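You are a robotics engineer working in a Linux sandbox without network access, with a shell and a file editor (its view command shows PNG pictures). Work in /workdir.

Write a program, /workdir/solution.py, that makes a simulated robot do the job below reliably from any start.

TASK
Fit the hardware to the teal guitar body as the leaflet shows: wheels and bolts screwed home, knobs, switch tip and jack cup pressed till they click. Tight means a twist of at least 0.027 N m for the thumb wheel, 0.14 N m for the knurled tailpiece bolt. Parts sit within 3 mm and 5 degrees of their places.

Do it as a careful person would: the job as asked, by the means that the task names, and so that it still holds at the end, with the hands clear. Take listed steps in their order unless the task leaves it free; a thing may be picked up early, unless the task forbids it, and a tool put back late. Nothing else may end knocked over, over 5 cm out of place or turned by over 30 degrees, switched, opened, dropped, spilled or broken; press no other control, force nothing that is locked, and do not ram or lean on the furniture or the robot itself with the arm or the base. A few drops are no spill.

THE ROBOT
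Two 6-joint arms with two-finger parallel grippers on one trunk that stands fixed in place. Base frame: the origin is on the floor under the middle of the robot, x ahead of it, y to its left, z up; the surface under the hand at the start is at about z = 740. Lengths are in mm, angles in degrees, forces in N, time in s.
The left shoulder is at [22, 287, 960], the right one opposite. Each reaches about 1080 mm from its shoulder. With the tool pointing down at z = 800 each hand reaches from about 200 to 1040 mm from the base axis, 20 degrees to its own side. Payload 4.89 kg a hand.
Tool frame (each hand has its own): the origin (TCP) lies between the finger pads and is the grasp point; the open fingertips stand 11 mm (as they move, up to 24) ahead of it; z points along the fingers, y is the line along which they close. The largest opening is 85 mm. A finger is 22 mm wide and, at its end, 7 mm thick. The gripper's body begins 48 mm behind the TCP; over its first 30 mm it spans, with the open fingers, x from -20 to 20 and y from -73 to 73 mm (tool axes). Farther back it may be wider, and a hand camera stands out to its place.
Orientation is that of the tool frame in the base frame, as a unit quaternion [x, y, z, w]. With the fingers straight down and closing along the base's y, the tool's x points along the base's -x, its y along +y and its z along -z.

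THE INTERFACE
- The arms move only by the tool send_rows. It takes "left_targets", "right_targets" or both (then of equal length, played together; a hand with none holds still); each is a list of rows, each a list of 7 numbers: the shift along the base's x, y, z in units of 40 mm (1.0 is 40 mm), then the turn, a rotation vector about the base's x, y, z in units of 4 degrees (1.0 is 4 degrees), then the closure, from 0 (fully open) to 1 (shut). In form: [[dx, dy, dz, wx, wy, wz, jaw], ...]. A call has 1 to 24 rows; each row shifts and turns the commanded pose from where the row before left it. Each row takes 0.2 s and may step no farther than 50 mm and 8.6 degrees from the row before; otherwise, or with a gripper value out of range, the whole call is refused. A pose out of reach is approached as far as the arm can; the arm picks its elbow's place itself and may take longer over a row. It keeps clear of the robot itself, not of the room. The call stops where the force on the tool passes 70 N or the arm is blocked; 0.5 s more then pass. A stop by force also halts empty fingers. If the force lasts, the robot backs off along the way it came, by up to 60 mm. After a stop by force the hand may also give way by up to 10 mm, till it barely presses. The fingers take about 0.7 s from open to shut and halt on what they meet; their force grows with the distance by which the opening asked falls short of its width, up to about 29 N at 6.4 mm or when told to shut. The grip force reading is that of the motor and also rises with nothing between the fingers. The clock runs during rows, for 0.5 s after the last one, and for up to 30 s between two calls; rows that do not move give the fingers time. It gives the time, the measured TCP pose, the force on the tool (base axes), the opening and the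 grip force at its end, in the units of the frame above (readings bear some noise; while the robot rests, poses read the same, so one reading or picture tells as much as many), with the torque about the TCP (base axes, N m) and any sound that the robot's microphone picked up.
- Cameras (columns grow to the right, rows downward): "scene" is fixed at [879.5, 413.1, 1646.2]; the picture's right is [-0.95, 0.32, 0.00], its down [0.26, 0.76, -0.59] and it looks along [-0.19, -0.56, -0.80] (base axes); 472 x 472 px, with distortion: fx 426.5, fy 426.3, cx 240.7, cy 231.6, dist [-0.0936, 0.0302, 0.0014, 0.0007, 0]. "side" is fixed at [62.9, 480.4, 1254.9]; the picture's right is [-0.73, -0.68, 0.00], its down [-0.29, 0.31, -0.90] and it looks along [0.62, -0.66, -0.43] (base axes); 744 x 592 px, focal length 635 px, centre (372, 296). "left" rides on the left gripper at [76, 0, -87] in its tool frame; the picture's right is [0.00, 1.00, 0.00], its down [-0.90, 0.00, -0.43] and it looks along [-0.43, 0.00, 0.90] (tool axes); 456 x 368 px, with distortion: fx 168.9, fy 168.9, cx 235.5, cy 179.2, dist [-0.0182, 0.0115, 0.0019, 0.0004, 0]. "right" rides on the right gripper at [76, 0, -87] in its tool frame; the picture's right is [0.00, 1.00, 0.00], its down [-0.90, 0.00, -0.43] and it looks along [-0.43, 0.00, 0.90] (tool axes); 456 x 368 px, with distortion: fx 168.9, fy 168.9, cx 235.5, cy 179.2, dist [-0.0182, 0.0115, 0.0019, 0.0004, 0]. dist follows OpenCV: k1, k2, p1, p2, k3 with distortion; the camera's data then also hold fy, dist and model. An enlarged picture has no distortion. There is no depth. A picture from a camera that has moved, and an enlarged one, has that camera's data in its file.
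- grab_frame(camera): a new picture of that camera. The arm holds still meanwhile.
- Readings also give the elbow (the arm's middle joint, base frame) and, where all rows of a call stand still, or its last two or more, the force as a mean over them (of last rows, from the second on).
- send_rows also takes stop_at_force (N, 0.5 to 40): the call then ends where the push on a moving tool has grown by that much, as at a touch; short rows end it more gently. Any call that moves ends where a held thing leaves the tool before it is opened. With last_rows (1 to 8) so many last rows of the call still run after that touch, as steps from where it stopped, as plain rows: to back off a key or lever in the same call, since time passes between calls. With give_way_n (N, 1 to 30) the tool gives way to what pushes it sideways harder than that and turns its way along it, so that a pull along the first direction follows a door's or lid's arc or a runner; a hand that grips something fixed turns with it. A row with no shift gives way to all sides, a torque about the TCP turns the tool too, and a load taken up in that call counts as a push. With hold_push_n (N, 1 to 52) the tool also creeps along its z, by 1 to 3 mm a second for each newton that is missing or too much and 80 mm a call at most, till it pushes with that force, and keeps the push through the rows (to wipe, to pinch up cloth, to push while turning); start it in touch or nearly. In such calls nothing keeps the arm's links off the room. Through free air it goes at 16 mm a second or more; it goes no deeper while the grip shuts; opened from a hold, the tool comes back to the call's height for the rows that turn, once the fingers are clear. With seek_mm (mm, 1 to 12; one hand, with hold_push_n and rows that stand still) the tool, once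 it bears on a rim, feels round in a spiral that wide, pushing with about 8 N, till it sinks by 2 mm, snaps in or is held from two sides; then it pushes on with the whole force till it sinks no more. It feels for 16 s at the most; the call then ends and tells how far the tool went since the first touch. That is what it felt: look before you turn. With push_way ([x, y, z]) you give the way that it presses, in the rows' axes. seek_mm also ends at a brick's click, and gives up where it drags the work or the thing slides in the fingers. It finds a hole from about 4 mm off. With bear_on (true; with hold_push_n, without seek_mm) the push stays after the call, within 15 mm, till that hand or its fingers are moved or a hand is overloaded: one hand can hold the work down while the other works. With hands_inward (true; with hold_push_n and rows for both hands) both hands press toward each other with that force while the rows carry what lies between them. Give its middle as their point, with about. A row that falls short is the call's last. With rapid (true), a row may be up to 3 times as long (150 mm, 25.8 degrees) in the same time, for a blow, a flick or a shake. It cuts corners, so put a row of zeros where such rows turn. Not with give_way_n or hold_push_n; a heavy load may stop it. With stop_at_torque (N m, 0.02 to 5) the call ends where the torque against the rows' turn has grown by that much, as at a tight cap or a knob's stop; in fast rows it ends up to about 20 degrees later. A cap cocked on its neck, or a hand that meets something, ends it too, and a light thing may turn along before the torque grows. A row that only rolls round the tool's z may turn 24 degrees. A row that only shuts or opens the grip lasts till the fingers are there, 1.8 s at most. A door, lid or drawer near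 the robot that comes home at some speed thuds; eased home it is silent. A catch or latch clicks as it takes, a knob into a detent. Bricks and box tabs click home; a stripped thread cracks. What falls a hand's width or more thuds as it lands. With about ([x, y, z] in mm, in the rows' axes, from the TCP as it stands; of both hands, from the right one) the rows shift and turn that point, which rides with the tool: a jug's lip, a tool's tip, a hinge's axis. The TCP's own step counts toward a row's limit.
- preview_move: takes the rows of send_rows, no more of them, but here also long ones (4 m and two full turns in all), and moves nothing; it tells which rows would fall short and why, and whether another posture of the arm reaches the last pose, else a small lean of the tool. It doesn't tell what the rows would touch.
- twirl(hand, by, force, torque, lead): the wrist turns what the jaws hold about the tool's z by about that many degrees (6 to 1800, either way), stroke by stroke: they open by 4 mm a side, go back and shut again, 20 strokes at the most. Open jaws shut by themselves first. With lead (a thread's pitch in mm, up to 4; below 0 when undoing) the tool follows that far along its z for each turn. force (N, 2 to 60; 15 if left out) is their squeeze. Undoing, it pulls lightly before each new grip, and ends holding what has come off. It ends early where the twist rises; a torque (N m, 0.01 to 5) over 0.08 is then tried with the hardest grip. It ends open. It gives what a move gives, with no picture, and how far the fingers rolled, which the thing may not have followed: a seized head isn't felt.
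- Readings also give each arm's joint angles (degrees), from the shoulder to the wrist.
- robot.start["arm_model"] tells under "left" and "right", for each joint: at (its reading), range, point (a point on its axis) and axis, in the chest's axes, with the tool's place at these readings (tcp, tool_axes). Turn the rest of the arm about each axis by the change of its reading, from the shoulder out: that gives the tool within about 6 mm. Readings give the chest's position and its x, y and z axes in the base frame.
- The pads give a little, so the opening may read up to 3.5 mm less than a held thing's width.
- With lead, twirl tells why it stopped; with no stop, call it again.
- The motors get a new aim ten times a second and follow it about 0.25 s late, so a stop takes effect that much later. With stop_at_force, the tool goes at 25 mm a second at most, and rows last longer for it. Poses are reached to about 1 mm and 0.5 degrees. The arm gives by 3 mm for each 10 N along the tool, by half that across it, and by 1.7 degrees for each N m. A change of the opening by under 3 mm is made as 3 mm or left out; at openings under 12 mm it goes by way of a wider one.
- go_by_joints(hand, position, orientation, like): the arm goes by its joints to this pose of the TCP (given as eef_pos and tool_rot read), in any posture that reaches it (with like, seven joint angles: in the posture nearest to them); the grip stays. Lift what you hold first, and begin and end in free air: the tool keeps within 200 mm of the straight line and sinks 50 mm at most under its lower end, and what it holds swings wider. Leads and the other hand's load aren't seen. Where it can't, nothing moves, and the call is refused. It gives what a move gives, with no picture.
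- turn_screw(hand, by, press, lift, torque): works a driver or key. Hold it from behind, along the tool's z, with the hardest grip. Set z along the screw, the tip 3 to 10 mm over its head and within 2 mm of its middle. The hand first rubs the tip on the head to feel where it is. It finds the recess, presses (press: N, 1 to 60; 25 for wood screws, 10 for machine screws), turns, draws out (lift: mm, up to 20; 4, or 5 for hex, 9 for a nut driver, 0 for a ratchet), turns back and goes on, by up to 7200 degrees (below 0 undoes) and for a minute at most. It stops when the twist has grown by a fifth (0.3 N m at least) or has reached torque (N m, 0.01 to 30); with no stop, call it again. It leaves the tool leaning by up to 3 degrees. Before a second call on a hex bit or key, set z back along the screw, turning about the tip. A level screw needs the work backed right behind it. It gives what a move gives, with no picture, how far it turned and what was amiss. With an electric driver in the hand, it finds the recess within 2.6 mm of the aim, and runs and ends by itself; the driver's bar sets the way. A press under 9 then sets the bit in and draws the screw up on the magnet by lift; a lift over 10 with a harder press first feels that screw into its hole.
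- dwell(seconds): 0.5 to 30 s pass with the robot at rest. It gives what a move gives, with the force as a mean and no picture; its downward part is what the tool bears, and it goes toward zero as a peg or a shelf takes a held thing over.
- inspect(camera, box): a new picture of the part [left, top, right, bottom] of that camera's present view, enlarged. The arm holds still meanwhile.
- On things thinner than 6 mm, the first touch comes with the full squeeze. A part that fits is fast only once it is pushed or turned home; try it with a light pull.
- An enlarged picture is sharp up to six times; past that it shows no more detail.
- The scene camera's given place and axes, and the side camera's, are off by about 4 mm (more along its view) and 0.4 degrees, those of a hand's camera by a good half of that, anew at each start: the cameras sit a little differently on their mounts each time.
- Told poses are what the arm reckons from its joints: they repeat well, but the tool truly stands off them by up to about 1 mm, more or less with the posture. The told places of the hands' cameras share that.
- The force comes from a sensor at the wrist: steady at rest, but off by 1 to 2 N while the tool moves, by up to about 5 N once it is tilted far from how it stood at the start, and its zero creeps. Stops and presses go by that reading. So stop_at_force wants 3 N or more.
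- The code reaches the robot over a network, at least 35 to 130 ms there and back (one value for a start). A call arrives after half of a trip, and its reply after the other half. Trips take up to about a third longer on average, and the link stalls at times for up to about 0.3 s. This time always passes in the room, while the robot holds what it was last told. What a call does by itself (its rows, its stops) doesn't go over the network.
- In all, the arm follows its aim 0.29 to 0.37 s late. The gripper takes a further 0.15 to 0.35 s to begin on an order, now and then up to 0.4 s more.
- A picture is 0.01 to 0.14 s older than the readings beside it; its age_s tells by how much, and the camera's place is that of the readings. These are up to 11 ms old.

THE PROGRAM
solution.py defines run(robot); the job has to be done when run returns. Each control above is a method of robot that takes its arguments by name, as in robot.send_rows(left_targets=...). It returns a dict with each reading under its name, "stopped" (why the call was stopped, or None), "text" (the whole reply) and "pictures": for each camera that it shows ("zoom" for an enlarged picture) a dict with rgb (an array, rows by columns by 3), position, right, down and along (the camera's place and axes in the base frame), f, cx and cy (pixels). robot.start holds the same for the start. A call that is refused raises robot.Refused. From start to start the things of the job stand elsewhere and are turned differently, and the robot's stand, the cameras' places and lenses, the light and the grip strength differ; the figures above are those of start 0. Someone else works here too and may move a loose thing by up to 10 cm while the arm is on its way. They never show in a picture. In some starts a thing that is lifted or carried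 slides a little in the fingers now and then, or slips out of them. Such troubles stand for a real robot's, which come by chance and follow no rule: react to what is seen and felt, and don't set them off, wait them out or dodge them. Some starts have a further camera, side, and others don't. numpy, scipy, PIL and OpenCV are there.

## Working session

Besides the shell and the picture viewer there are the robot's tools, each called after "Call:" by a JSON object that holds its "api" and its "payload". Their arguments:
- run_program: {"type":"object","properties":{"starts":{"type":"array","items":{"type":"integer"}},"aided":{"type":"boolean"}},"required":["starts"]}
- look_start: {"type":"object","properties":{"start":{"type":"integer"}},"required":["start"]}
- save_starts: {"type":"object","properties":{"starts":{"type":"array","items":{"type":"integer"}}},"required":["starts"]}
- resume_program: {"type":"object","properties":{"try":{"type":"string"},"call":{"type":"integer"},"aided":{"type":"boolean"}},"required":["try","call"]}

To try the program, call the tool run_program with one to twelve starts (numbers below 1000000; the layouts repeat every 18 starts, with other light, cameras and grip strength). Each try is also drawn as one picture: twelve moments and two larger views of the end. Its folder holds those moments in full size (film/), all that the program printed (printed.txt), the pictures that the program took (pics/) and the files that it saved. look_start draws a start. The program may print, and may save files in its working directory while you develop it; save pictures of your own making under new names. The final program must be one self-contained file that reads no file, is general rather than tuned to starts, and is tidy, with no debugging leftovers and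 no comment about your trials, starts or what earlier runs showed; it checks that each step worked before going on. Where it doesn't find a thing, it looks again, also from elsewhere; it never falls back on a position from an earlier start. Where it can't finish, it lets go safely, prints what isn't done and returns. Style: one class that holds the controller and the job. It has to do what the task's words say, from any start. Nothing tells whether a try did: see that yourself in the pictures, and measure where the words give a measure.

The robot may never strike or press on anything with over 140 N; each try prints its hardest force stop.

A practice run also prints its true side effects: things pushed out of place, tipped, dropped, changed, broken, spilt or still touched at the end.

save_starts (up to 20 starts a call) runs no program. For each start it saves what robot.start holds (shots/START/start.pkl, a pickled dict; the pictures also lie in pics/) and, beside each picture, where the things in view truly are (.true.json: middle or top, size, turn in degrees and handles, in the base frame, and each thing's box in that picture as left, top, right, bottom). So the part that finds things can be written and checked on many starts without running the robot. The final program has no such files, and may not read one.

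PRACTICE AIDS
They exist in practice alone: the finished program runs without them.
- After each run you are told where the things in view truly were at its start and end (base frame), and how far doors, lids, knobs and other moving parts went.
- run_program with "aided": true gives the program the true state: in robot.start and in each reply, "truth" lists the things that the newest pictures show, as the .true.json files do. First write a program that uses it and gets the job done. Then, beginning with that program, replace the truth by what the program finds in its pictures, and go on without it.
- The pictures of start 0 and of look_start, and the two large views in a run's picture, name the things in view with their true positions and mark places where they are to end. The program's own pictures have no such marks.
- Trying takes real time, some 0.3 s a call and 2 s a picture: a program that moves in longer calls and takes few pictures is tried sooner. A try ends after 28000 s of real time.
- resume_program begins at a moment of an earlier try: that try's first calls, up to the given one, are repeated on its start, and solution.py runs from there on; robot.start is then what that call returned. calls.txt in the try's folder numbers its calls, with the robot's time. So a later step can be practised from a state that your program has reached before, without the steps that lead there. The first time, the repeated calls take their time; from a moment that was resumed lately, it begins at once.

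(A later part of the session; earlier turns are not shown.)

```bash
cd /workdir && cat src/40_motion.py src/45_survey.py
```

```text
# ---------------------------------------------------------------- the robot

HANDS = ("right", "left")
LIFT, ATTEMPTS = 45, 6
HUBS = [(0, -90), (-60, 0), (-100, 150)]


class Trouble(Exception):
    """A step that did not work."""


def leg(start, end, stride=48):
    """Poses of an eased move, a row apart; the wrist never turns through its back."""
    first, last = tool_angles(start), tool_angles(end)
    rows = max(norm(end[:3, 3] - start[:3, 3]) / stride, norm(last - first) / 8.2)
    steps = np.linspace(0, 1, int(1.35 * rows) + 2)[1:]
    poses = []
    for share in 0.4 * steps + 0.3 * (1 - np.cos(np.pi * steps)):
        yaw, tilt, side = first + share * (last - first)
        poses.append(upright(start[:3, 3] + share * (end - start)[:3, 3], yaw) @ frame(turn=(0, tilt, 0))
                     @ frame(turn=(side, 0, 0)) @ frame(turn=(0, 180, 0)))
    return poses


def legs(way, stride=48):
    return [pose for start, end in zip(way, way[1:]) if not np.allclose(start, end, atol=0.01) for pose in leg(start, end, stride)]


def closure_for(opening):
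    return float(np.clip(1 - opening / 85, 0, 1))


def cells(points):
    return np.clip(np.round(np.asarray(points)[..., :2] - MAP_CORNER), 0, np.subtract(MAP_SIZE[::-1], 1)).astype(np.int32)


def ground(terrain, points):
    at = cells(points)
    return terrain[at[..., 1], at[..., 0]]


class Fitter:
    """The controller and the job."""

    def __init__(self, robot):
        self.robot, self.state = robot, robot.start
        self.aim = {hand: self.pose(hand) for hand in HANDS}
        self.closure = dict.fromkeys(HANDS, 0.0)
        self.mount = {hand: inv(self.pose(hand)) @ camera_pose(robot.start["pictures"][hand]) for hand in HANDS}
        self.mount_error = dict.fromkeys(HANDS, frame())
        self.calibrated = set()
        self.body = self.tray = self.leaflet = None
        self.table_end = MAP_CORNER[1]
        self.loose, self.fitted, self.mistaken = [], [], []
        self.hand, self.held, self.last_seen = None, None, None
        self.clicked = False
        self.solved = {}

    # ---- moving

    def pose(self, hand):
        pose = frame(self.state[hand + "_eef_pos"])
        pose[:3, :3] = Rotation.from_quat(self.state[hand + "_tool_rot"]).as_matrix()
        return pose

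    def note(self, reply):
        self.state = reply
        self.clicked |= "snap" in reply["text"] or "click" in reply["text"]
        return reply["stopped"]

    def follow(self, hand, poses, still=0, **options):
        """Takes the tool through poses that lie a row apart; tells why it was stopped, if it was."""
        poses = [self.aim[hand]] + poses + (poses or [self.aim[hand]])[-1:] * still
        rows = [[*map(float, np.r_[(b - a)[:3, 3] / 40, turn_between(a, b) / 4]), self.closure[hand]]
                for a, b in zip(poses, poses[1:])]
        for k in range(0, len(rows), 24):
            if self.note(self.robot.send_rows(**{hand + "_targets": rows[k:k + 24]}, **options)):
                self.aim[hand] = self.pose(hand)
                return self.state["stopped"]
        self.aim[hand] = poses[-1]
        return None

    def move(self, hand, *targets, stride=48, still=0):
        """A move in free air. The aim is kept in step with the readings, whose scatter is averaged out."""
        if stopped := self.follow(hand, legs([self.aim[hand], *targets], stride), still):
            raise Trouble(f"the arm was stopped ({stopped})")
        aim, pose = self.aim[hand], self.pose(hand)
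        if still and norm((pose - aim)[:3, 3]) < 3:
            self.aim[hand] = frame((aim + 0.35 * (pose - aim))[:3, 3], 0.35 * turn_between(aim, pose)) @ shifted(aim, -aim[:3, 3])

    def rise(self, height, stride=25, still=0):
        self.move(self.hand, raised(self.aim[self.hand], height), stride=stride, still=still)

    def sink(self, height, step, force):
        """Lowers the TCP straight to a height; tells whether it met something on the way."""
        hand, start = self.hand, self.aim[self.hand]
        drop = start[2, 3] - height
        depths = np.linspace(0, drop, int(abs(drop) / step) + 2)[1:]
        met = self.follow(hand, [raised(start, -depth) for depth in depths], stop_at_force=force)
        if met and "as was asked" in met:
            self.aim[hand] = raised(start, self.pose(hand)[2, 3] - start[2, 3])
        return bool(met)

    def unwind(self):
        """Rolls the wrist back to the middle of its range."""
        angles, aim = self.state[self.hand + "_joint angles"], self.aim[self.hand]
        turn = -angles[-1] * arm_chain(self.robot.start["arm_model"][self.hand], angles)[2][-1] @ aim[:3, 2]
        self.follow(self.hand, [aim @ frame(turn=(0, 0, part)) for part in np.linspace(0, turn, int(abs(turn) / 20) + 2)[1:]])

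    def set_jaws(self, opening):
        self.closure[self.hand] = closure_for(opening)
        self.follow(self.hand, [], still=1)
        return self.state[self.hand + "_width"]

    # ---- keeping clear

    def faces(self):
        """Corners of the level faces above the table: the body's top and the tray's."""
        return [apply(pose, [(x, y, 0) for x, y in corners])
                for pose, corners in ((self.body, BODY_OUTLINE), (self.tray, TRAY_OUTLINE)) if pose is not None]

    def standing(self, without=None):
        """Poses and models of all that is known to stand on the table, the tray and the body."""
        things = [(part.pose, part.model) for part in self.loose if part is not without]
        things += [(pose, model) for pose, model in ((self.tray, PEGS), (self.leaflet, LEAFLET)) if pose is not None]
        return things + [(self.body @ frame(at), model) for at, model in STUDS + self.fitted if self.body is not None]

    def terrain(self, without=None):
        """Map of heights, in cells of 1 mm, with the walls behind the leaflet and at the table's end."""
        columns = self.faces()
        for pose, model in self.standing(without):
            for core, profile in model.solids:
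                points = apply(pose, np.vstack([ring(core, r + 1, z, model.spacing + 2)[0] for r, z, _ in profile]))
                columns.append(np.maximum(points[ConvexHull(points[:, :2]).vertices], (-np.inf, -np.inf, points[:, 2].max())))
        if self.leaflet is not None:
            walls = box(300, 1000, self.leaflet[0, 3] + 510), box(2000, 300, 0, self.table_end - 315)
            columns += [np.c_[wall, [2000] * 4] for wall in walls]
        terrain = np.full(MAP_SIZE, TABLE, np.float32)
        for corners in sorted(columns, key=lambda corners: corners[0, 2]):
            cv2.fillPoly(terrain, [cells(corners)], float(corners[0, 2]))
        return terrain

    def reaches(self, hand, pose):
        """Whether the arm gets there, well inside its limits and clear of the wall at the table's end."""
        key = hand, pose.round(2).tobytes()
        if key not in self.solved:
            self.solved[key] = arm_solve(self.robot.start["arm_model"][hand], shifted(pose, -np.array(self.state["chest position"])))
        if self.solved[key] is None:
            return False
        angles, points = self.solved[key]
        return (angles[3] > 18 and abs(angles[6]) < 168 and 25 < abs(angles[5]) < 155
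                and points[3:, 1].min() > self.table_end + 68)

    def route(self, hand, target, opening=None):
        """Corners of a clear way for the hand and what it holds, or None. Both ends are met from above."""
        start, width = self.aim[hand], self.state[hand + "_width"]
        terrain = cv2.dilate(self.terrain(self.held), np.ones((21, 21)))
        points = hand_points(min(width, opening or width), max(width, opening or width))
        if self.held:
            points = np.vstack([points, apply(self.held.in_hand, self.held.model.points[::3])])

        def high(pose, height):
            return raised(pose, max(height - apply(pose, points)[:, 2].min(), 0))

        def over(pose, place):
            return shifted(pose, (*(place - pose[:3, 3])[:2], 0))

        ways = [[high(start, z), high(target, z)] for z in (TABLE + 55, TABLE + 85, TABLE + 130)]
        for at in HUBS if self.body is not None else ():
            hub = apply(self.body, (*at, 0))
            ways += [[first, over(first, hub), over(last, hub), last] for first, last in ways[1:3]]
        for way in ways:
            swept = np.vstack([apply(pose, points) for pose in legs(way, 12) or way])
            if (swept[:, 2] > ground(terrain, swept) + 10).all() and all(self.reaches(hand, pose) for pose in legs(way)[1:]):
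                return way + [target]
        return None

    def travel(self, hand, target, opening=None):
        """Brings a hand to a pose in free air, after the other one has made room; sets the jaws on the way."""
        if hand != self.hand:
            self.park(HANDS[1 - HANDS.index(hand)])
            self.hand = hand
        way = self.route(hand, target, opening)
        if way is None:
            raise Trouble("there is no clear way")
        if opening is not None and abs(opening - self.state[hand + "_width"]) > 1.5:
            if not np.allclose(way[0], self.aim[hand]):
                self.move(hand, way[0])
            self.closure[hand] = closure_for(opening)
        self.move(hand, *way, still=1)

    def park(self, hand):
        y = 420 if hand == "left" else -350 if self.leaflet is None else max(-480, self.table_end + 220)
        home = tool_pose((480 if hand == "left" else 400, y, 1000))
        if norm((home - self.aim[hand])[:3, 3]) > 20:
            self.move(hand, *self.route(hand, home) or [raised(self.aim[hand], 100)])

    # ---- looking

    def look(self, hand, points, margin):
        """Enlarged picture of some points and a margin (mm) round them."""
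        lens, tool = self.robot.start["pictures"][hand], self.pose(hand)
        local = apply(inv(tool @ self.mount[hand] @ self.mount_error[hand]), np.atleast_2d(points))
        low, high = ((local[:, :2] + side * margin) / local[:, 2:] * lens["f"] + (lens["cx"], lens["cy"]) for side in (-1, 1))
        size = np.array(lens["rgb"].shape[1::-1])
        extent = size * np.clip(((high.max(axis=0) - low.min(axis=0)) / size).max(), 1 / 6, 1) / 2
        middle = np.clip((high.max(axis=0) + low.min(axis=0)) / 2, extent, size - extent)
        picture = self.robot.inspect(camera=hand, box=[*map(float, np.r_[middle - extent, middle + extent])])["pictures"]["zoom"]
        camera = camera_pose(picture)
        camera[:3, 3] = tool[:3, 3] - camera[:3, :3] @ inv(self.mount[hand])[:3, 3]
        screens = [placed(planes, tool) for planes in finger_hulls(self.state[hand + "_width"])]
        return make_view(picture, camera @ self.mount_error[hand], screens)

    def viewpoint(self, point, distance, yaw, tilt=0, slant=15):
        """Tool pose whose camera sees a point from a distance, slant degrees off the tool's z."""
        pose = tool_pose(point, yaw, tilt)
        ray = np.array([-np.sin(np.radians(slant)), 0, np.cos(np.radians(slant))])
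        return pose @ frame(-ray * distance - self.mount["right"][:3, 3])

    def calibrate(self, hand):
        """Finds how the hand's camera really sits by seeing the tailpiece holes from several sides."""
        sightings = []
        for yaws, distance in (((0, 20, -20), 320), ((0, 20, -20), 160), ((80, 60, 40), 160), ((-80, -60, -40), 160)):
            poses = [self.viewpoint(self.body[:3, 3], distance, yaw, tilt, 25) for tilt in (0, -15, -25) for yaw in yaws]
            pose = next((pose for pose in poses if self.reaches(hand, pose) and self.route(hand, pose)), None)
            if pose is not None:
                self.travel(hand, pose, 85)
                view = self.look(hand, apply(self.body, HOLE_PAIR.points), 14)
                found, score = locate([view], HOLE_PAIR, [self.body], 12, (5, 5, 4, 0, 0, 2))
                self.debug('holes', (found - self.body)[:3, 3], score, view=view, fits=[(HOLE_PAIR, found)])
                if score > 0.5:
                    sightings.append((view, *traced(view, HOLE_PAIR, found)))
        if len(sightings) < 3:
            raise Trouble("the tailpiece holes are not to be seen")

        def misfit(x):
            errors = [x[:6] / (2, 2, 3, 0.2, 0.2, 0.2)]
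            for view, points, pixels, normals in sightings:
                moved = SimpleNamespace(**{**vars(view), "pose": view.pose @ frame(x[:3], x[3:6])})
                body = self.body @ upright((*x[6:8], 0), x[8])
                errors.append(((project(moved, apply(body, points)) - pixels) * normals).sum(axis=1))
            return np.concatenate(errors)

        x = least_squares(misfit, np.zeros(9), loss="soft_l1").x
        self.mount_error[hand] = self.mount_error[hand] @ frame(x[:3], x[3:6])
        self.body = self.body @ upright((*x[6:8], 0), x[8])
        self.calibrated.add(hand)
        self.debug("calibrate", hand, len(sightings), x, np.std(misfit(x)))

    # ---- surveying

    def overlook(self, point, distance, yaws=(0, -45, 45, -90, 90)):
        """Brings a hand's camera over a point."""
        hands = sorted(HANDS, key=lambda hand: abs(point[1] - (250 if hand == "left" else -350)) - 150 * (hand == self.hand))
        for tilt, yaw, hand in itertools.product((0, -10, -20, -30), yaws, [self.hand] if self.held else hands):
            pose = self.viewpoint(point, distance, yaw, tilt, 7)
            if self.reaches(hand, pose) and self.route(hand, pose):
                self.travel(hand, pose, None if self.held else 85)
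                return
        raise Trouble("there is no place to look from")

    def top_view(self, point, half):
        tiles = [apply(frame(point), grid((0, x), (0, y), [0])) for x in (-half, half) for y in (-half, half)]
        return mosaic([self.look(self.hand, tile, 6) for tile in tiles], point, half)

    def glimpse_body(self):
        """Finds the body roughly with any camera, with the arms moved aside if they hide it."""
        pictures = self.robot.start["pictures"]
        for _ in range(2):
            pose, score = max((rough_body(make_view(picture, camera_pose(picture))) for picture in pictures.values()),
                              key=lambda fit: fit[1])
            self.debug("glimpse", pose[:2, 3], heading(pose[:3, 0]), score)
            if score > 0.5:
                self.body = pose
                return
            for hand in HANDS:
                self.park(hand)
            pictures = {camera: self.robot.grab_frame(camera=camera)["pictures"][camera] for camera in pictures}
        raise Trouble("the body is not to be seen")

    def find_body(self):
        """Measures the body's pose from above."""
        model = assembly(STUDS + self.fitted, BODY_MARKS)
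        for yaws in ((0, 20, -20), (40, 0), (-40, 0)):
            middle = apply(self.body, BODY_MIDDLE)
            self.overlook(middle, 400, yaws)
            view = self.look(self.hand, middle, 240)
            rough, cover = rough_body(view)
            poses = [rough @ upright(BODY_MIDDLE, yaw) @ inv(frame(BODY_MIDDLE)) for yaw in range(-4, 5)]
            pose, score = locate([view], model, poses, 16, (8, 8, 3, 0, 0, 2))
            self.debug("body", (pose - self.body)[:3, 3], heading(pose[:3, 0]), cover, score, view=view)
            if cover > 0.4:
                self.body = upright((*pose[:2, 3], TABLE + BODY_HEIGHT), heading(pose[:3, 0]))
                if score > 0.5:
                    return
        raise Trouble("the body is not to be seen")

    def find_bounds(self):
        """Finds the leaflet and the table's end, to keep clear of them."""
        middle = apply(self.body, BODY_MIDDLE)
        for yaws in ((0, 20, -20), (30, 0), (-30, 0)):
            self.overlook(middle, 400, yaws)
            self.set_jaws(0)
            view = self.look(self.hand, middle, 2000)
            (leaflet, score), (end, clarity) = find_leaflet(view), find_table_end(view, middle)
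            self.debug("bounds", leaflet[:2, 3], heading(leaflet[:3, 0]), score, end, clarity, view=view)
            if min(score, clarity) > 0.5:
                self.leaflet, self.table_end = leaflet, end
                return
        raise Trouble("the leaflet or the table's end is not to be seen")

    def find_tray(self, view, point):
        """Looks for the tray, and tells its two ends apart by the parts on it."""
        poses = [upright((*point[:2], TABLE + TRAY_HEIGHT), yaw) for yaw in range(0, 180, 3)]
        pose, score = locate([view], TRAY, poses, 110, (5, 5, 2, 0, 0, 3))
        ends = [upright((*pose[:2, 3], TABLE + TRAY_HEIGHT), heading(pose[:3, 0]) + turn) for turn in (0, 180)]
        seated = [sum(locate([view], model, [end @ seat], 3, play(model, seat), 1)[1] > 0.6 for model, seat in TRAY_SEATS)
                  for end in ends] if score > 0.55 else [0]
        self.debug("tray", pose[:2, 3], heading(pose[:3, 0]), score, seated)
        if max(seated) > 1:
            self.tray = ends[np.argmax(seated)]

    def missing(self, model):
        return model.count - sum(part.model is model for part in self.loose) - sum(other is model for _, other in self.fitted)

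    def enter(self, part):
        if self.missing(part.model) and not any(overlap(part, other) for other in self.loose + self.mistaken):
            self.loose.append(part)
            self.debug("enter", part.model.name, apply(part.pose, (0, 0, part.model.height / 2)), lean(part.pose), part.score)

    def rest_place(self, view, pixel, height):
        """The spot under a point that shows at a pixel, at some height over the face that it rests on."""
        for corners in self.faces():
            point = on_plane(view, pixel, corners[0, 2] + height)
            if cv2.pointPolygonTest(corners[:, :2].astype(np.float32), tuple(point[:2]), False) > 0:
                return point - UP * height
        return on_plane(view, pixel, TABLE + height) - UP * height

    def trials(self, view, likeness, model):
        """Groups of poses worth fitting for a part, each as (poses, radius, handicap)."""
        for rank, tilt in enumerate(model.rests):
            turns = range(-8, 9, 4) if model.long else (-20, 0, 20, 160, 180, 200) if tilt % 180 else [0]
            height = apply(resting(model, tilt, 0), (0, 0, model.height / 2))[2]
            for pixel, yaw in blobs(view, likeness, model, tilt, model.count + 2):
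                spot = self.rest_place(view, pixel, height)
                if spot[1] > self.table_end:
                    yield [shifted(resting(model, tilt, yaw + turn), spot) for turn in turns], 7, 0.15 * rank
        for poses in LEANING_WHEELS if model is WHEEL and self.tray is not None else ():
            yield [self.tray @ pose for pose in poses], 2, -0.1

    def candidates(self, view):
        """Missing parts that a view from above seems to show, scored by their edges and their colour."""
        tone, light = tones(view)
        foreign = np.clip((abs(tone - 1.05) - 0.25) / 0.2, 0, 1) * ~teal(view.lab)
        foreign = cv2.morphologyEx(foreign, cv2.MORPH_CLOSE, np.ones((5, 5)))
        for pose, model in self.standing():
            foreign *= 1 - cv2.dilate(silhouette(view, model, pose), np.ones((3, 3)))
        for model in filter(self.missing, HARDWARE):
            likeness = foreign if model is BLACK_KNOB else foreign * np.clip((light - 0.4) / 0.15, 0, 1)
            for poses, radius, handicap in self.trials(view, likeness, model):
                pose, score = locate([view], model, poses, radius, play(model, poses[0]), 2)
                mask = silhouette(view, model, pose)
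                if (score > 0.45 and in_sight(view, apply(pose, model.points)).mean() > 0.9
                        and (model is BRIDGE or is_orange(view, mask) == (model is ORANGE_KNOB))):
                    yield SimpleNamespace(model=model, pose=pose, score=score + (stencil(mask) * likeness).sum() - handicap)

    def survey(self, places):
        """Looks down on some places and enters the missing parts that are seen there."""
        views = []
        for place in places:
            point = np.array([*place[:2], TABLE])
            self.overlook(point, 420)
            views.append(view := self.top_view(point, 205))
            self.debug("survey", point, view=view)
            if self.tray is None:
                self.find_tray(view, point)
            for model, seat in TRAY_SEATS if self.tray is not None else ():
                pose, score = locate([view], model, [self.tray @ seat], 3, play(model, seat), 2)
                if score > 0.6 and norm((pose - self.tray @ seat)[:2, 3]) < 3:
                    self.enter(SimpleNamespace(model=model, pose=pose, score=score))
        for least in (1.35, 1.05):
            for part in sorted((part for view in views for part in self.candidates(view)), key=lambda part: -part.score):
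                if part.score > least:
                    self.enter(part)

    def find(self, model, site):
        """A loose part of a kind; if none is known, it is looked for, first where it was last seen."""
        places = [apply(self.body, (*at, 0)) for at in LOOKOUTS + MORE_LOOKOUTS]
        if self.last_seen is not None:
            places = sorted(places + [self.last_seen], key=lambda place: norm((place - self.last_seen)[:2]))
        while not (parts := [part for part in self.loose if part.model is model]):
            if not places:
                self.mistaken = []
                raise Trouble("it is nowhere to be seen")
            try:
                self.survey([places.pop(0)])
            except Trouble:
                continue
        return min(parts, key=lambda part: norm((part.pose - site)[:2, 3]))
```

```bash
cd /workdir && cat src/50_handling.py src/60_job.py tmp/dev.py tmp/main_dev.py tmp/shots.py
```

```text
    # ---- planning

    def grasps(self, part):
        """Ways to take a part as (cost, tool pose, skew), the plainest first."""
        model, slope = part.model, lean(part.pose)
        point = apply(part.pose, (0, 0, model.hold))
        if slope > 10:
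            turns = [(heading(part.pose[:3, 2]) + flip, 0) for flip in (0, 180)]
        elif model.long:
            turns = [(heading(part.pose[:3, 0]) + flip + skew, abs(skew)) for flip in (0, 180) for skew in range(-45, 46, 15)]
        else:
            turns = [(yaw, 0) for yaw in range(-150, 151, 15)]
        room = model.hold - model.floor if slope < 45 else model.width / 2 - 1
        found = []
        for (yaw, skew), tilt in itertools.product(turns, range(-45, 56, 5)):
            sine, cosine = np.sin(np.radians(tilt)), np.cos(np.radians(tilt))
            edge = min(11, 0.5 * room / max(abs(sine), 1e-3))
            depth = (room - edge * abs(sine)) / cosine
            tool = tool_pose(point, wrap(yaw), tilt) @ frame((np.sign(tilt) * (11 - edge), 0, depth - fingertip(model.width)))
            slant = 180 - lean(inv(part.pose) @ tool)
            if slant < 46 and abs(wrap(yaw)) < 165:
                found.append((0.6 * abs(tilt) + slant + 3 * skew + 0.06 * abs(wrap(yaw)), tool, skew))
        return sorted(found, key=lambda grasp: grasp[0])

    def room_for(self, terrain, tool, width, opening):
        points = apply(tool, hand_points(width, opening))
        return (points[:, 2] > ground(terrain, points) + 0.3).all()

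    def delivery(self, hand, terrain, model, in_hand, site, height, any_way):
        """Tool pose that stands a held part upright at a site, or None."""
        turns = range(0, 360, 15) if any_way else (0, 180)
        tools = [site @ upright(UP * height, turn) @ inv(in_hand) for turn in turns]
        for tool in sorted(tools, key=lambda tool: abs(tool_angles(tool)[0])):
            if (abs(tool_angles(tool)[0]) < 165 and self.room_for(terrain, tool, model.width, model.width + 6)
                    and self.reaches(hand, tool) and self.reaches(hand, raised(tool, LIFT + 10))):
                return tool
        return None

    def plan(self, part, site, near):
        """Hand, grasp and opening for a part, and a spare place where it can't go straight to its site."""
        model, terrain = part.model, self.terrain(part)
        spares = [spare for spare in self.spares() if self.vacant(terrain, spare, model.radius) and norm((spare - part.pose)[:2, 3]) > 15]
        options = []
        for (cost, tool, skew), hand, (gap, extra) in itertools.product(self.grasps(part), HANDS, ((14, 0), (6, 12))):
            cost += extra + (12 if near else 4) * (hand != self.hand)
            if not skew and lean(part.pose) < 10 and lean(inv(part.pose) @ tool) > 180 - 21:
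                options.append((cost, hand, tool, skew, gap, None))
            options += [(cost + 40 + k, hand, tool, skew, gap, spare) for k, spare in enumerate(spares)]
        for _, hand, tool, skew, gap, spare in sorted(options, key=lambda option: option[0]):
            opening = min(model.width / np.cos(np.radians(skew)) + 22 * np.tan(np.radians(skew)) + gap, 85)
            if not (self.room_for(terrain, tool, model.width, opening) and self.reaches(hand, tool)
                    and self.reaches(hand, raised(tool, LIFT))):
                continue
            in_hand = inv(tool) @ facing(part.pose, tool)
            if spare is None:
                goal = self.delivery(hand, terrain, model, in_hand, site, model.release, not model.long)
            else:
                goal = self.delivery(hand, terrain, model, in_hand, spare, 0, True)
            if goal is not None:
                return SimpleNamespace(hand=hand, tool=tool, opening=opening, spare=spare)
        raise Trouble("there is no way to take it")

    def spares(self):
        return [self.body @ frame((*at, 0)) for at in SPARE_PLACES]

    def vacant(self, terrain, site, radius):
        around = grid(*[np.linspace(-radius, radius, 31)] * 2, [0])
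        return (abs(ground(terrain, apply(site, around[norm(around, axis=1) <= radius])) - site[2, 3]) < 1).all()

    # ---- handling

    def sight(self, part):
        """Looks at a loose part from close by and corrects its pose; tells whether it is there."""
        model, middle = part.model, frame((0, 0, part.model.height / 2))
        view = self.look(self.hand, apply(part.pose, model.points), 14)
        turns = (0, 180) if 45 < lean(part.pose) < 135 else (0,)
        poses = [shifted(upright((0, 0, 0), turn) @ shifted(part.pose, -(part.pose @ middle)[:3, 3]), (part.pose @ middle)[:3, 3])
                 for turn in turns]
        fits = [locate([view], model, [pose], 14, play(model, pose)) for pose in poses]
        pose, score = max(fits, key=lambda fit: fit[1])
        self.debug("sight", model.name, (pose - part.pose)[:3, 3], lean(pose), [round(f[1], 2) for f in fits], view=view, fits=[(model, pose)])
        if score > 0.4:
            part.pose = pose
        return score > 0.4

    def lose(self, part):
        self.loose = [other for other in self.loose if other is not part]
        self.last_seen, self.held = part.pose[:3, 3], None

    def take(self, part, site):
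        """Picks a part up; gives the plan that was followed."""
        for attempt in range(3):
            plan, expected = self.plan(part, site, attempt > 0), part.pose
            self.debug("plan", plan.hand, tool_angles(plan.tool), plan.tool[:3, 3], plan.opening, plan.spare is not None)
            self.travel(plan.hand, raised(plan.tool, LIFT), plan.opening)
            if not self.sight(part):
                self.lose(part)
                self.mistaken.append(part)
                raise Trouble("it is no longer there")
            if part.model.long:
                tool = part.pose @ inv(expected) @ plan.tool
            else:
                tool = shifted(plan.tool, ((part.pose - expected) @ (0, 0, part.model.hold, 1))[:3])
            settled = lean(part.pose) < 10 or norm(turn_between(expected, part.pose)) < 5
            if settled and self.room_for(self.terrain(part), raised(tool, 0.5), part.model.width, plan.opening):
                break
        self.move(self.hand, raised(tool, 30), raised(tool, 14), stride=25)
        if self.sink(tool[2, 3], 3.5, 5):
            if self.pose(self.hand)[2, 3] > tool[2, 3] + 3.5:
                raise Trouble("the fingers met something")
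            self.rise(1.2)
        tool = self.pose(self.hand)
        if not -4.5 < self.set_jaws(0) - part.model.width < (12 if part.model.long else 2):
            self.set_jaws(plan.opening)
            raise Trouble("the fingers did not close on it")
        part.in_hand = inv(tool) @ facing(part.pose, tool)
        part.in_hand[1, 3] = 0
        self.held = part
        self.rise(25, 10)
        return plan

    def check_hold(self):
        """Measures how the held part sits between the fingers."""
        part, tool = self.held, self.pose(self.hand)
        model, expected = part.model, tool @ part.in_hand
        if self.state[self.hand + "_width"] < model.width - 5:
            raise Trouble("it slipped out of the fingers")
        view = self.look(self.hand, apply(expected, model.points), 6)
        pose, score = locate([view], model, [expected], 7, (2, 1, 0.7, 1, 2, 2 * model.long))
        self.debug("hold", model.name, (inv(expected) @ pose)[:3, 3], turn_between(np.eye(4), inv(expected) @ pose), score, view=view, fits=[(model, pose)])
        part.in_hand = inv(tool) @ pose

    def sight_site(self, site, feature):
        """Pose of a site, from a close look at the feature that stands there."""
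        view = self.look(self.hand, apply(site, feature.points), 8)
        view.screens += [placed(planes, self.pose(self.hand) @ self.held.in_hand) for planes in self.held.model.hulls]
        pose, score = locate([view], feature, [site], 10, (3, 3, 0.5, 0, 0, 1 * self.held.model.long))
        self.debug("site", (pose - site)[:3, 3], turn_between(site, pose)[2], score, view=view, fits=[(feature, pose)])
        if score < 0.35:
            raise Trouble("its site is not to be seen")
        if norm((pose - site)[:2, 3]) > 3:
            self.body = shifted(self.body, (*(pose - site)[:2, 3], 0))
        return pose

    def aligned(self, goal, site, height, any_way):
        """The tool pose next to goal that has the held part upright on the site's axis."""
        part = goal @ self.held.in_hand
        turn = heading((inv(site) @ part)[:3, 0])
        return site @ upright(UP * height, turn if any_way else 180 * round(turn / 180)) @ inv(self.held.in_hand)

    def bring(self, site, feature):
        """Carries the held part to just over its site; gives the site as it was seen."""
        part, hand = self.held, self.hand
        model = part.model
        goal = self.delivery(hand, self.terrain(part), model, part.in_hand, site, model.release, not model.long)
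        if goal is None:
            raise Trouble("its site is out of reach")
        aside = goal[:3, 1] * (model.width / 2 + 32) if model.long else np.cross(goal[:3, 1], UP) * 12
        hover = raised(goal, max(model.entry + 18, 40) - model.release)
        self.travel(hand, next((pose for pose in (shifted(hover, aside), shifted(hover, -aside)) if self.reaches(hand, pose)), hover))
        self.check_hold()
        site = self.sight_site(site, feature)
        entry = self.aligned(goal, site, model.entry, not model.long)
        self.move(hand, raised(entry, max(14, 34 - model.entry)), raised(entry, 3), stride=20)
        return site

    def foot(self):
        """Height of the held part's foot over the body."""
        return (self.pose(self.hand) @ self.held.in_hand)[2, 3] - self.body[2, 3]

    def let_go(self):
        self.held.pose = self.pose(self.hand) @ self.held.in_hand
        part, self.held = self.held, None
        self.set_jaws(part.model.width + 6)

    def set_down(self, spares):
        """Stands the held part on a spare place, to be taken anew."""
        part, hand, terrain = self.held, self.hand, self.terrain(self.held)
        goals = ((spare, self.delivery(hand, terrain, part.model, part.in_hand, spare, 0, True))
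                 for spare in spares if self.vacant(terrain, spare, part.model.radius))
        spare, goal = next((pair for pair in goals if pair[1] is not None), (None, None))
        if goal is None:
            raise Trouble("there is no place to set it down")
        self.travel(hand, raised(goal, 40))
        self.check_hold()
        goal = self.aligned(goal, spare, 0, True)
        self.move(hand, raised(goal, 4), stride=20)
        self.sink(goal[2, 3] - 1.5, 1.2, 3)
        self.let_go()
        part.pose = upright((*part.pose[:2, 3], spare[2, 3]), heading(part.pose[:3, 0]))

    def fetch(self, part, site):
        """Takes a part, if need be by way of a spare place, so that it can go straight to its site."""
        for _ in range(3):
            plan = self.take(part, site)
            if plan.spare is None:
                return
            self.set_down([plan.spare] + self.spares())
        raise Trouble("there is no good hold on it")

    # ---- the steps

    def put_on(self, model, at, feature):
        """Brings a part to its site and lowers it till it bears there."""
        if not self.held:
            site = self.body @ frame((*at, 0))
            self.fetch(self.find(model, site), site)
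        self.clicked = False
        for feel in (False, True, True):
            self.bring(self.body @ frame((*at, 0)), feature)
            depth = self.pose(self.hand)[2, 3] - self.foot() + model.release - 1.5
            self.sink(depth, 1.5, 4)
            self.debug("foot", model.name, self.foot())
            if feel and abs(self.foot() - model.entry) < 2.5 < self.foot() - model.release:
                self.follow(self.hand, [], still=3, hold_push_n=6, seek_mm=3, push_way=[0, 0, -1])
                self.aim[self.hand] = self.pose(self.hand)
                self.debug("felt", model.name, self.foot())
            if self.state[self.hand + "_width"] < model.width - 5:
                raise Trouble("it slipped out of the fingers")
            if self.foot() < model.release + 2.5:
                return
        self.set_down(self.spares())
        raise Trouble("it does not go onto its site")

    def upright_over(self, point, width, opening):
        """A hand and its upright pose with the fingertips at a point."""
        terrain = self.terrain()
        yaws = sorted(range(-150, 151, 15), key=lambda yaw: abs(yaw - tool_angles(self.aim[self.hand])[0]))
        for hand, yaw in itertools.product(sorted(HANDS, key=lambda hand: hand != self.hand), yaws):
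            tool = tool_pose(point + UP * fingertip(width), yaw)
            if self.room_for(terrain, tool, width, opening) and self.reaches(hand, tool) and self.reaches(hand, raised(tool, LIFT)):
                return hand, tool
        raise Trouble("its site is out of reach")

    def on_site(self, model, at):
        """Looks at a site from above; gives the pose of the part that is on it, or None."""
        site = self.body @ frame((*at, 0))
        hand, tool = self.upright_over(apply(site, UP * (model.release + model.height + 22)), model.width + 6, model.width + 6)
        self.travel(hand, tool, model.width + 6)
        view = self.look(hand, apply(raised(site, model.seat), model.points), 10)
        poses = [raised(site, height) for height in np.arange(model.seat, model.release + 1, 2.0)]
        pose, score = locate([view], model, poses, 3, (0.7, 0.7, 3, 0, 0, 1 * model.long))
        offset = (inv(site) @ pose)[:3, 3]
        self.debug("on site", model.name, offset, turn_between(site, pose)[2], score, view=view, fits=[(model, pose)])
        top = model.release if model.pitch or model.clicks else model.seat
        there = score > 0.45 and norm(offset[:2]) < 3.5 and model.seat - 3 < offset[2] < top + 3
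        return pose if there else None

    def screw(self, model):
        """Turns the part between the fingers till it is tight."""
        hand, rolled, self.held = self.hand, 0, None
        while rolled < 360 * (model.release - model.seat + 4) / model.pitch:
            self.note(self.robot.twirl(hand=hand, by=1800, force=15, torque=model.twist, lead=model.pitch))
            self.aim[hand], self.closure[hand] = self.pose(hand), closure_for(self.state[hand + "_width"])
            tight = "twist at the wrist rose" in self.state["text"]
            if tight or self.state["stopped"]:
                break
            rolled += max(self.state["fingers rolled"], 400)
        self.rise(25)
        self.unwind()
        return tight

    def regrip(self, model, pose):
        """Puts upright fingers round a part that is on its site."""
        hand, tool = self.upright_over(apply(pose, UP * model.floor), model.width, model.width + 8)
        self.travel(hand, raised(tool, 20), model.width + 8)
        self.sink(tool[2, 3], 3, 4)

    def press(self, model, pose):
        """Presses a part with the shut fingers, ever harder till it clicks; tells whether it is home."""
        hand, tool = self.upright_over(apply(pose, UP * (model.height + 8)), 0, 0)
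        self.set_jaws(0)
        self.travel(hand, tool, 0)
        home = self.body[2, 3] + model.seat + model.height + fingertip(0)
        for force in (18, 28, 38):
            self.sink(home - 0.3 * force - 3, 1.5, force)
            self.debug("press", force, self.pose(hand)[2, 3] - home, self.clicked)
            if self.clicked:
                break
        return self.clicked or self.pose(hand)[2, 3] < home + 1

    def fit(self, model, at, feature, again):
        """One step of the leaflet. When it is tried again, the part may be on its site already."""
        pose = self.on_site(model, at) if again and not self.held else None
        tight = False
        if pose is None:
            self.put_on(model, at, feature)
            part = self.held
            if model.pitch and lean(self.aim[self.hand]) > 177:
                tight = self.screw(model)
            else:
                self.let_go()
            self.lose(part)
            self.last_seen = apply(self.body, (*at, 0))
            pose = self.on_site(model, at)
        if pose is not None and model.pitch and not tight:
            self.regrip(model, pose)
            tight = self.screw(model)
            pose = self.on_site(model, at)
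        if pose is None:
            raise Trouble("it is not on its site")
        if model.pitch and not (tight and pose[2, 3] < self.body[2, 3] + model.seat + 2):
            raise Trouble("it is not screwed home")
        if model.clicks and not self.press(model, pose):
            raise Trouble("it does not click home")
        self.fitted.append(((*at, model.seat), model))
        self.last_seen, self.mistaken = None, []

    def recover(self):
        """Gets the hand clear after a step that failed, and finds the body anew."""
        if self.held and self.state[self.hand + "_width"] < self.held.model.width - 5:
            self.held.pose = self.pose(self.hand)
            self.lose(self.held)
        if self.pose(self.hand)[2, 3] < self.body[2, 3] + 120:
            self.rise(40)
        self.find_body()

    # ---- the job

    def get_ready(self):
        if self.body is None:
            self.glimpse_body()
        self.find_body()
        self.find_bounds()
        for hand in HANDS[::-1]:
            if hand not in self.calibrated:
                self.calibrate(hand)
        self.survey([apply(self.body, (*at, 0)) for at in LOOKOUTS])
        if self.tray is None:
            self.loose = []
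            self.survey([apply(self.body, (*at, 0)) for at in MORE_LOOKOUTS + LOOKOUTS])

    def work(self):
        self.get_ready()
        for step in STEPS:
            for attempt in range(ATTEMPTS):
                try:
                    self.debug("=== step", step[0].name, attempt)
                    if attempt:
                        self.recover()
                    self.fit(*step, again=attempt > 0)
                    break
                except Trouble as trouble:
                    self.debug("TROUBLE", str(trouble))
                    if attempt == ATTEMPTS - 1:
                        raise

    def run(self):
        try:
            self.work()
        except Trouble as trouble:
            left = STEPS[len(self.fitted):]
            print(f"Stopped at the {left[0][0].name}: {trouble}. Not done: {', '.join(step[0].name for step in left)}.")
        for hand in sorted(HANDS, key=lambda hand: hand != self.hand):
            self.park(hand)


import pickle, time
np.set_printoptions(suppress=True, linewidth=220, precision=2)


class Spy:
    def __init__(s, robot):
        s.r = robot; s.start = robot.start; s.Refused = robot.Refused; s.f = open('log.txt', 'w'); s.n = 0; s.truth = robot.start.get('truth')

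    def __getattr__(s, name):
        def call(**kw):
            t0 = time.time(); r = getattr(s.r, name)(**kw); s.n += 1; t0 = time.time() - t0
            if r.get('truth'): s.truth = r['truth']
            if 'time' in r and name != 'grab_frame':
                h = kw.get('hand') or ('left' if 'left_targets' in kw else 'right')
                rows = kw.get(h + '_targets'); o = {k: v for k, v in kw.items() if 'targets' not in k and k != 'hand'}
                P = frame(r[h + '_eef_pos']); P[:3, :3] = Rotation.from_quat(r[h + '_tool_rot']).as_matrix()
                extra = [l for l in r['text'].split('\n') if l.strip() and not l.startswith(('left_', 'right_', 'chest', 'time', 'truth', 'left joints', 'right joints'))]
                print(f"  #{s.n} t{r['time']:.0f}/{t0:.0f} {h[0]} {name if not rows else len(rows)} {o or ''} {r[h+'_eef_pos']} {tool_angles(P).round(1).tolist()} F{r[h+'_force']} Tz{r[h+'_torque'][2]} w{r[h+'_width']} g{r[h+'_grasp_force']} {' | '.join(l[:150].replace(' hand): the force on the tool changed by as much as was asked; the commanded pose now lies on the row', 'F')[:(30 if 'force on the tool changed' in l else 150)] for l in extra)}", file=s.f, flush=True)
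            return r
        return call


class Dev(Fitter):
    def __init__(s, robot):
        s.shots = []
        Fitter.__init__(s, Spy(robot))

    def debug(s, *a, view=None, fits=()):
        tag = ''
        if view is not None:
            tag = f'[{len(s.shots)}]'
            s.shots.append(dict(name=' '.join(x for x in a[:2] if isinstance(x, str)), rgb=view.rgb, pose=view.pose, focal=view.focal, centre=view.centre, screens=view.screens, n=s.robot.n,
                                fits=[([k for k, v in globals().items() if v is m][0], p) for m, p in fits], truth=s.robot.truth, tool=s.pose(s.hand) if s.hand else None))
        print(tag, *[round(x, 2) if isinstance(x, float) else x for x in a], file=s.robot.f, flush=True)

    def dump(s):
        pickle.dump(s.shots, open('shots.pkl', 'wb'))

    def from_truth(s):
        T = s.robot.start['truth']
        get = lambda n: [x for x in T if x['name'] == n]
        if get('teal guitar body'): bx, by = get('teal guitar body')[0]['centre'][:2]
        else:
            t = get('jack cup')[0]['centre']; bx, by = t[0] - 75, t[1] - 292.5
        s.body = frame((bx, by + 98.7, 785)); s.tray = frame((bx + 52.5, by + 317.5, 756)); s.table_end = by - 405
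        s.leaflet = frame((bx + 225, by + 40, 740))
        names = {'cream pickup': PICKUP, 'six-saddle bridge': BRIDGE, 'tailpiece': TAILPIECE, 'cream switch ring': RING, 'thumb wheel': WHEEL, 'knurled tailpiece bolt': BOLT,
                 'orange ribbed knob': ORANGE_KNOB, 'black ribbed knob': BLACK_KNOB, 'cream switch tip': TIP, 'jack cup': CUP}
        for t in T:
            if t['name'] in names:
                m = names[t['name']]
                pose = upright((*t['centre'][:2], t['foot_top_z'][0]), t['yaw'] + 90)
                if t['tilt'] > 45: pose = upright(t['centre'], t['yaw'] - 99) @ frame(turn=(0, 84, 0)) @ frame((0, 0, -9))
                s.loose.append(SimpleNamespace(model=m, pose=pose, colour=t['name'].split()[0]))


def run(robot):
    s = Dev(robot)
    try:
        s.run()
    finally:
        s.dump()
exec(open('/workdir/tmp/lib.py').read())
TOP_HOLE = shape([], [(dot(), 4.5, 13)], 0.5)
def load(d): return pickle.load(open(glob.glob(f'runs/{d}*/shots.pkl')[0],'rb'))
def view_of(e): return make_view(dict(rgb=e['rgb'],f=e['focal'],cx=e['centre'][0],cy=e['centre'][1]),e['pose'],e['screens'])
if __name__=='__main__':
    S=load(sys.argv[1]); n=int(sys.argv[2]); k=float(sys.argv[3]); ids=[]
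    for a in sys.argv[4:] or ['0-999']:
        if a[0].isdigit(): b=a.split('-'); ids+=[i for i in range(int(b[0]),int(b[-1])+1) if i<len(S)]
        else: ids+=[i for i,e in enumerate(S) if a in e['name']]
    ims=[]
    for i in ids:
        e=S[i]; v=view_of(e); im=cv2.resize(v.rgb,None,fx=k,fy=k,interpolation=cv2.INTER_CUBIC)
        for m,p in e['fits']: draw(v,globals()[m],p,im,k)
        cv2.putText(im,f"{i} {e['name']}",(3,14),0,.5,(255,255,0),1); ims.append(im)
    sheet(ims,'tmp/a.png',n)
```

```bash
cd /workdir && cat > build.sh <<'E'
#!/bin/bash
cat src/*.py tmp/dev.py tmp/main_dev.py > solution.py && python -m py_compile solution.py && (python -m pyflakes solution.py 2>/dev/null || true)
E
chmod +x build.sh; ./build.sh; cat tmp/lib.py; ls runs | tail -3; nproc; grep -h -m3 "twirl" runs/01[01]*/log.txt | cut -c1-600 | head -8
```

```text
import glob,pickle,sys
for f in sorted(glob.glob('/workdir/src/[123]*.py')): exec(open(f).read())
np.set_printoptions(suppress=True,linewidth=200,precision=2)
def draw(view,model,pose,im=None,k=2,col=(255,0,0)):
    if im is None: im=cv2.resize(view.rgb,None,fx=k,fy=k,interpolation=cv2.INTER_CUBIC)
    _,px,_=edges_in_view(view,model,pose)
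    for u,v in px: cv2.circle(im,(int(round(((u+.5)*k-.5)*16)),int(round(((v+.5)*k-.5)*16))),14,col,-1,cv2.LINE_AA,4)
    return im
def sheet(ims,path,n=4):
    h=max(i.shape[0] for i in ims); w=max(i.shape[1] for i in ims)
    ims=[np.pad(i,((0,h-i.shape[0]),(0,w-i.shape[1]),(0,0))) for i in ims]
    while len(ims)%n: ims.append(np.zeros_like(ims[0]))
    cv2.imwrite(path,np.vstack([np.hstack(ims[k:k+n]) for k in range(0,len(ims),n)])[...,::-1])
def told(e,mode=0):
    p=e['pic']; T=np.eye(4); T[:3,:3]=Rotation.from_matrix(np.array([p['right'],p['down'],p['along']]).T).as_matrix()
    T[:3,3]=p['position'] if mode else e['pos']+T[:3,:3]@[0,-30.8,-110.7]; return T
def vw(e,fix,mode=0):
    p=e['pic']; return make_view(p,told(e,mode)@fix)
def paramfit(views,build,x0,sig,pose,spread,reaches=(5,4,3,2,2,2)):
    """coordinate-free fit: model params x, pose, per-view pixel shift"""
    from scipy.spatial import cKDTree
    x=np.array(x0,float); sig=np.array(sig,float); sh=np.zeros((len(views),2)); free=np.flatnonzero(spread); c0=[v.centre.copy() for v in views]
    for reach in reaches:
        m=build(*x); ms=[build(*(x+.02*np.eye(len(x))[k])) for k in range(len(x))]; J=[];O=[];W=[]
        for i,v in enumerate(views):
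            v.centre=c0[i]+sh[i]
            loc,px,n=edges_in_view(v,m,pose); o,c=match_edges(v,px,n,reach); cols=[]
            for mk in ms:
                l2,p2,_=edges_in_view(v,mk,pose); d,j=cKDTree(l2).query(loc); g=((p2[j]-px)*n).sum(1)/.02; g[d>.1]=0; cols.append(g)
            for k in free: cols.append(((project(v,apply(pose@frame(*(.01*np.eye(6)[k]).reshape(2,3)),loc))-px)*n).sum(1)*100)
            S=np.zeros((len(px),2*len(views))); S[:,2*i:2*i+2]=n
            J.append(np.c_[np.array(cols).T,S]);O.append(o);W.append(c)
        J=np.vstack(J);O=np.concatenate(O);W=np.concatenate(W)
        P=np.diag(1/np.r_[sig,np.array(spread)[free],[.5]*sh.size]**2); cur=np.r_[x-x0,np.zeros(len(free)),sh.ravel()]; st=np.zeros(len(cur))
        for _ in range(5):
            w=.3*W/(1+((O-J@st)/(.35*reach))**2)**2; st=np.linalg.solve(J.T*w@J+P,J.T*w@O-P@cur)
        x+=st[:len(x)]; d=np.zeros(6); d[free]=st[len(x):len(x)+len(free)]; pose=pose@frame(*d.reshape(2,3)); sh+=st[len(x)+len(free):].reshape(-1,2)
    return x,pose,sh
def logs(pat='runs/00[89]*'):
    for f in sorted(glob.glob(pat+'/log.pkl')):
        yield int(f.split('start')[1].split('/')[0]),{e['name']:e for e in pickle.load(open(f,'rb'))}
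def fixed_view(p): return make_view(p,camera_pose(p))
TABLE=740.;MAP_CORNER, MAP_SIZE = np.array([-200, -1200]), (2400, 1700)
def V(e): return make_view(e,e['pose'],e['screens'])
def surveys(pat='runs/01[3-6]*'):
    for f in sorted(glob.glob(pat+'/log.pkl')): yield int(f.split('start')[1].split('/')[0]),pickle.load(open(f,'rb'))
015_start51
015_start52
015_start53
2
  #129 t232 r twirl {'by': 1800, 'force': 15, 'torque': 0.045, 'lead': 0.7} [667.9, -116.4, 829.0] [40.0, -0.8, -0.2] F[0.0, 0.4, -0.7] Tz-0.01 w0.0 g29.7 fingers rolled: 140.0 | strokes: 2 | stopped: the grip shut on nothing
  #130 t234 r twirl {'by': 1800, 'force': 15, 'torque': 0.045, 'lead': 0.7} [667.9, -116.4, 829.0] [40.0, -0.8, -0.2] F[0.1, 0.2, -0.4] Tz0.01 w0.0 g29.7 fingers rolled: 0.0 | strokes: 0 | stopped: the jaws are shut, and hold nothing
  #154 t329 r twirl {'by': 1800, 'force': 15, 'torque': 0.045, 'lead': 0.7} [743.8, -113.9, 813.7] [-140.8, 0.0, -0.1] F[0.2, 0.3, -0.8] Tz0.0 w29.6 g0.1 fingers rolled: 1040.0 | strokes: 7
```

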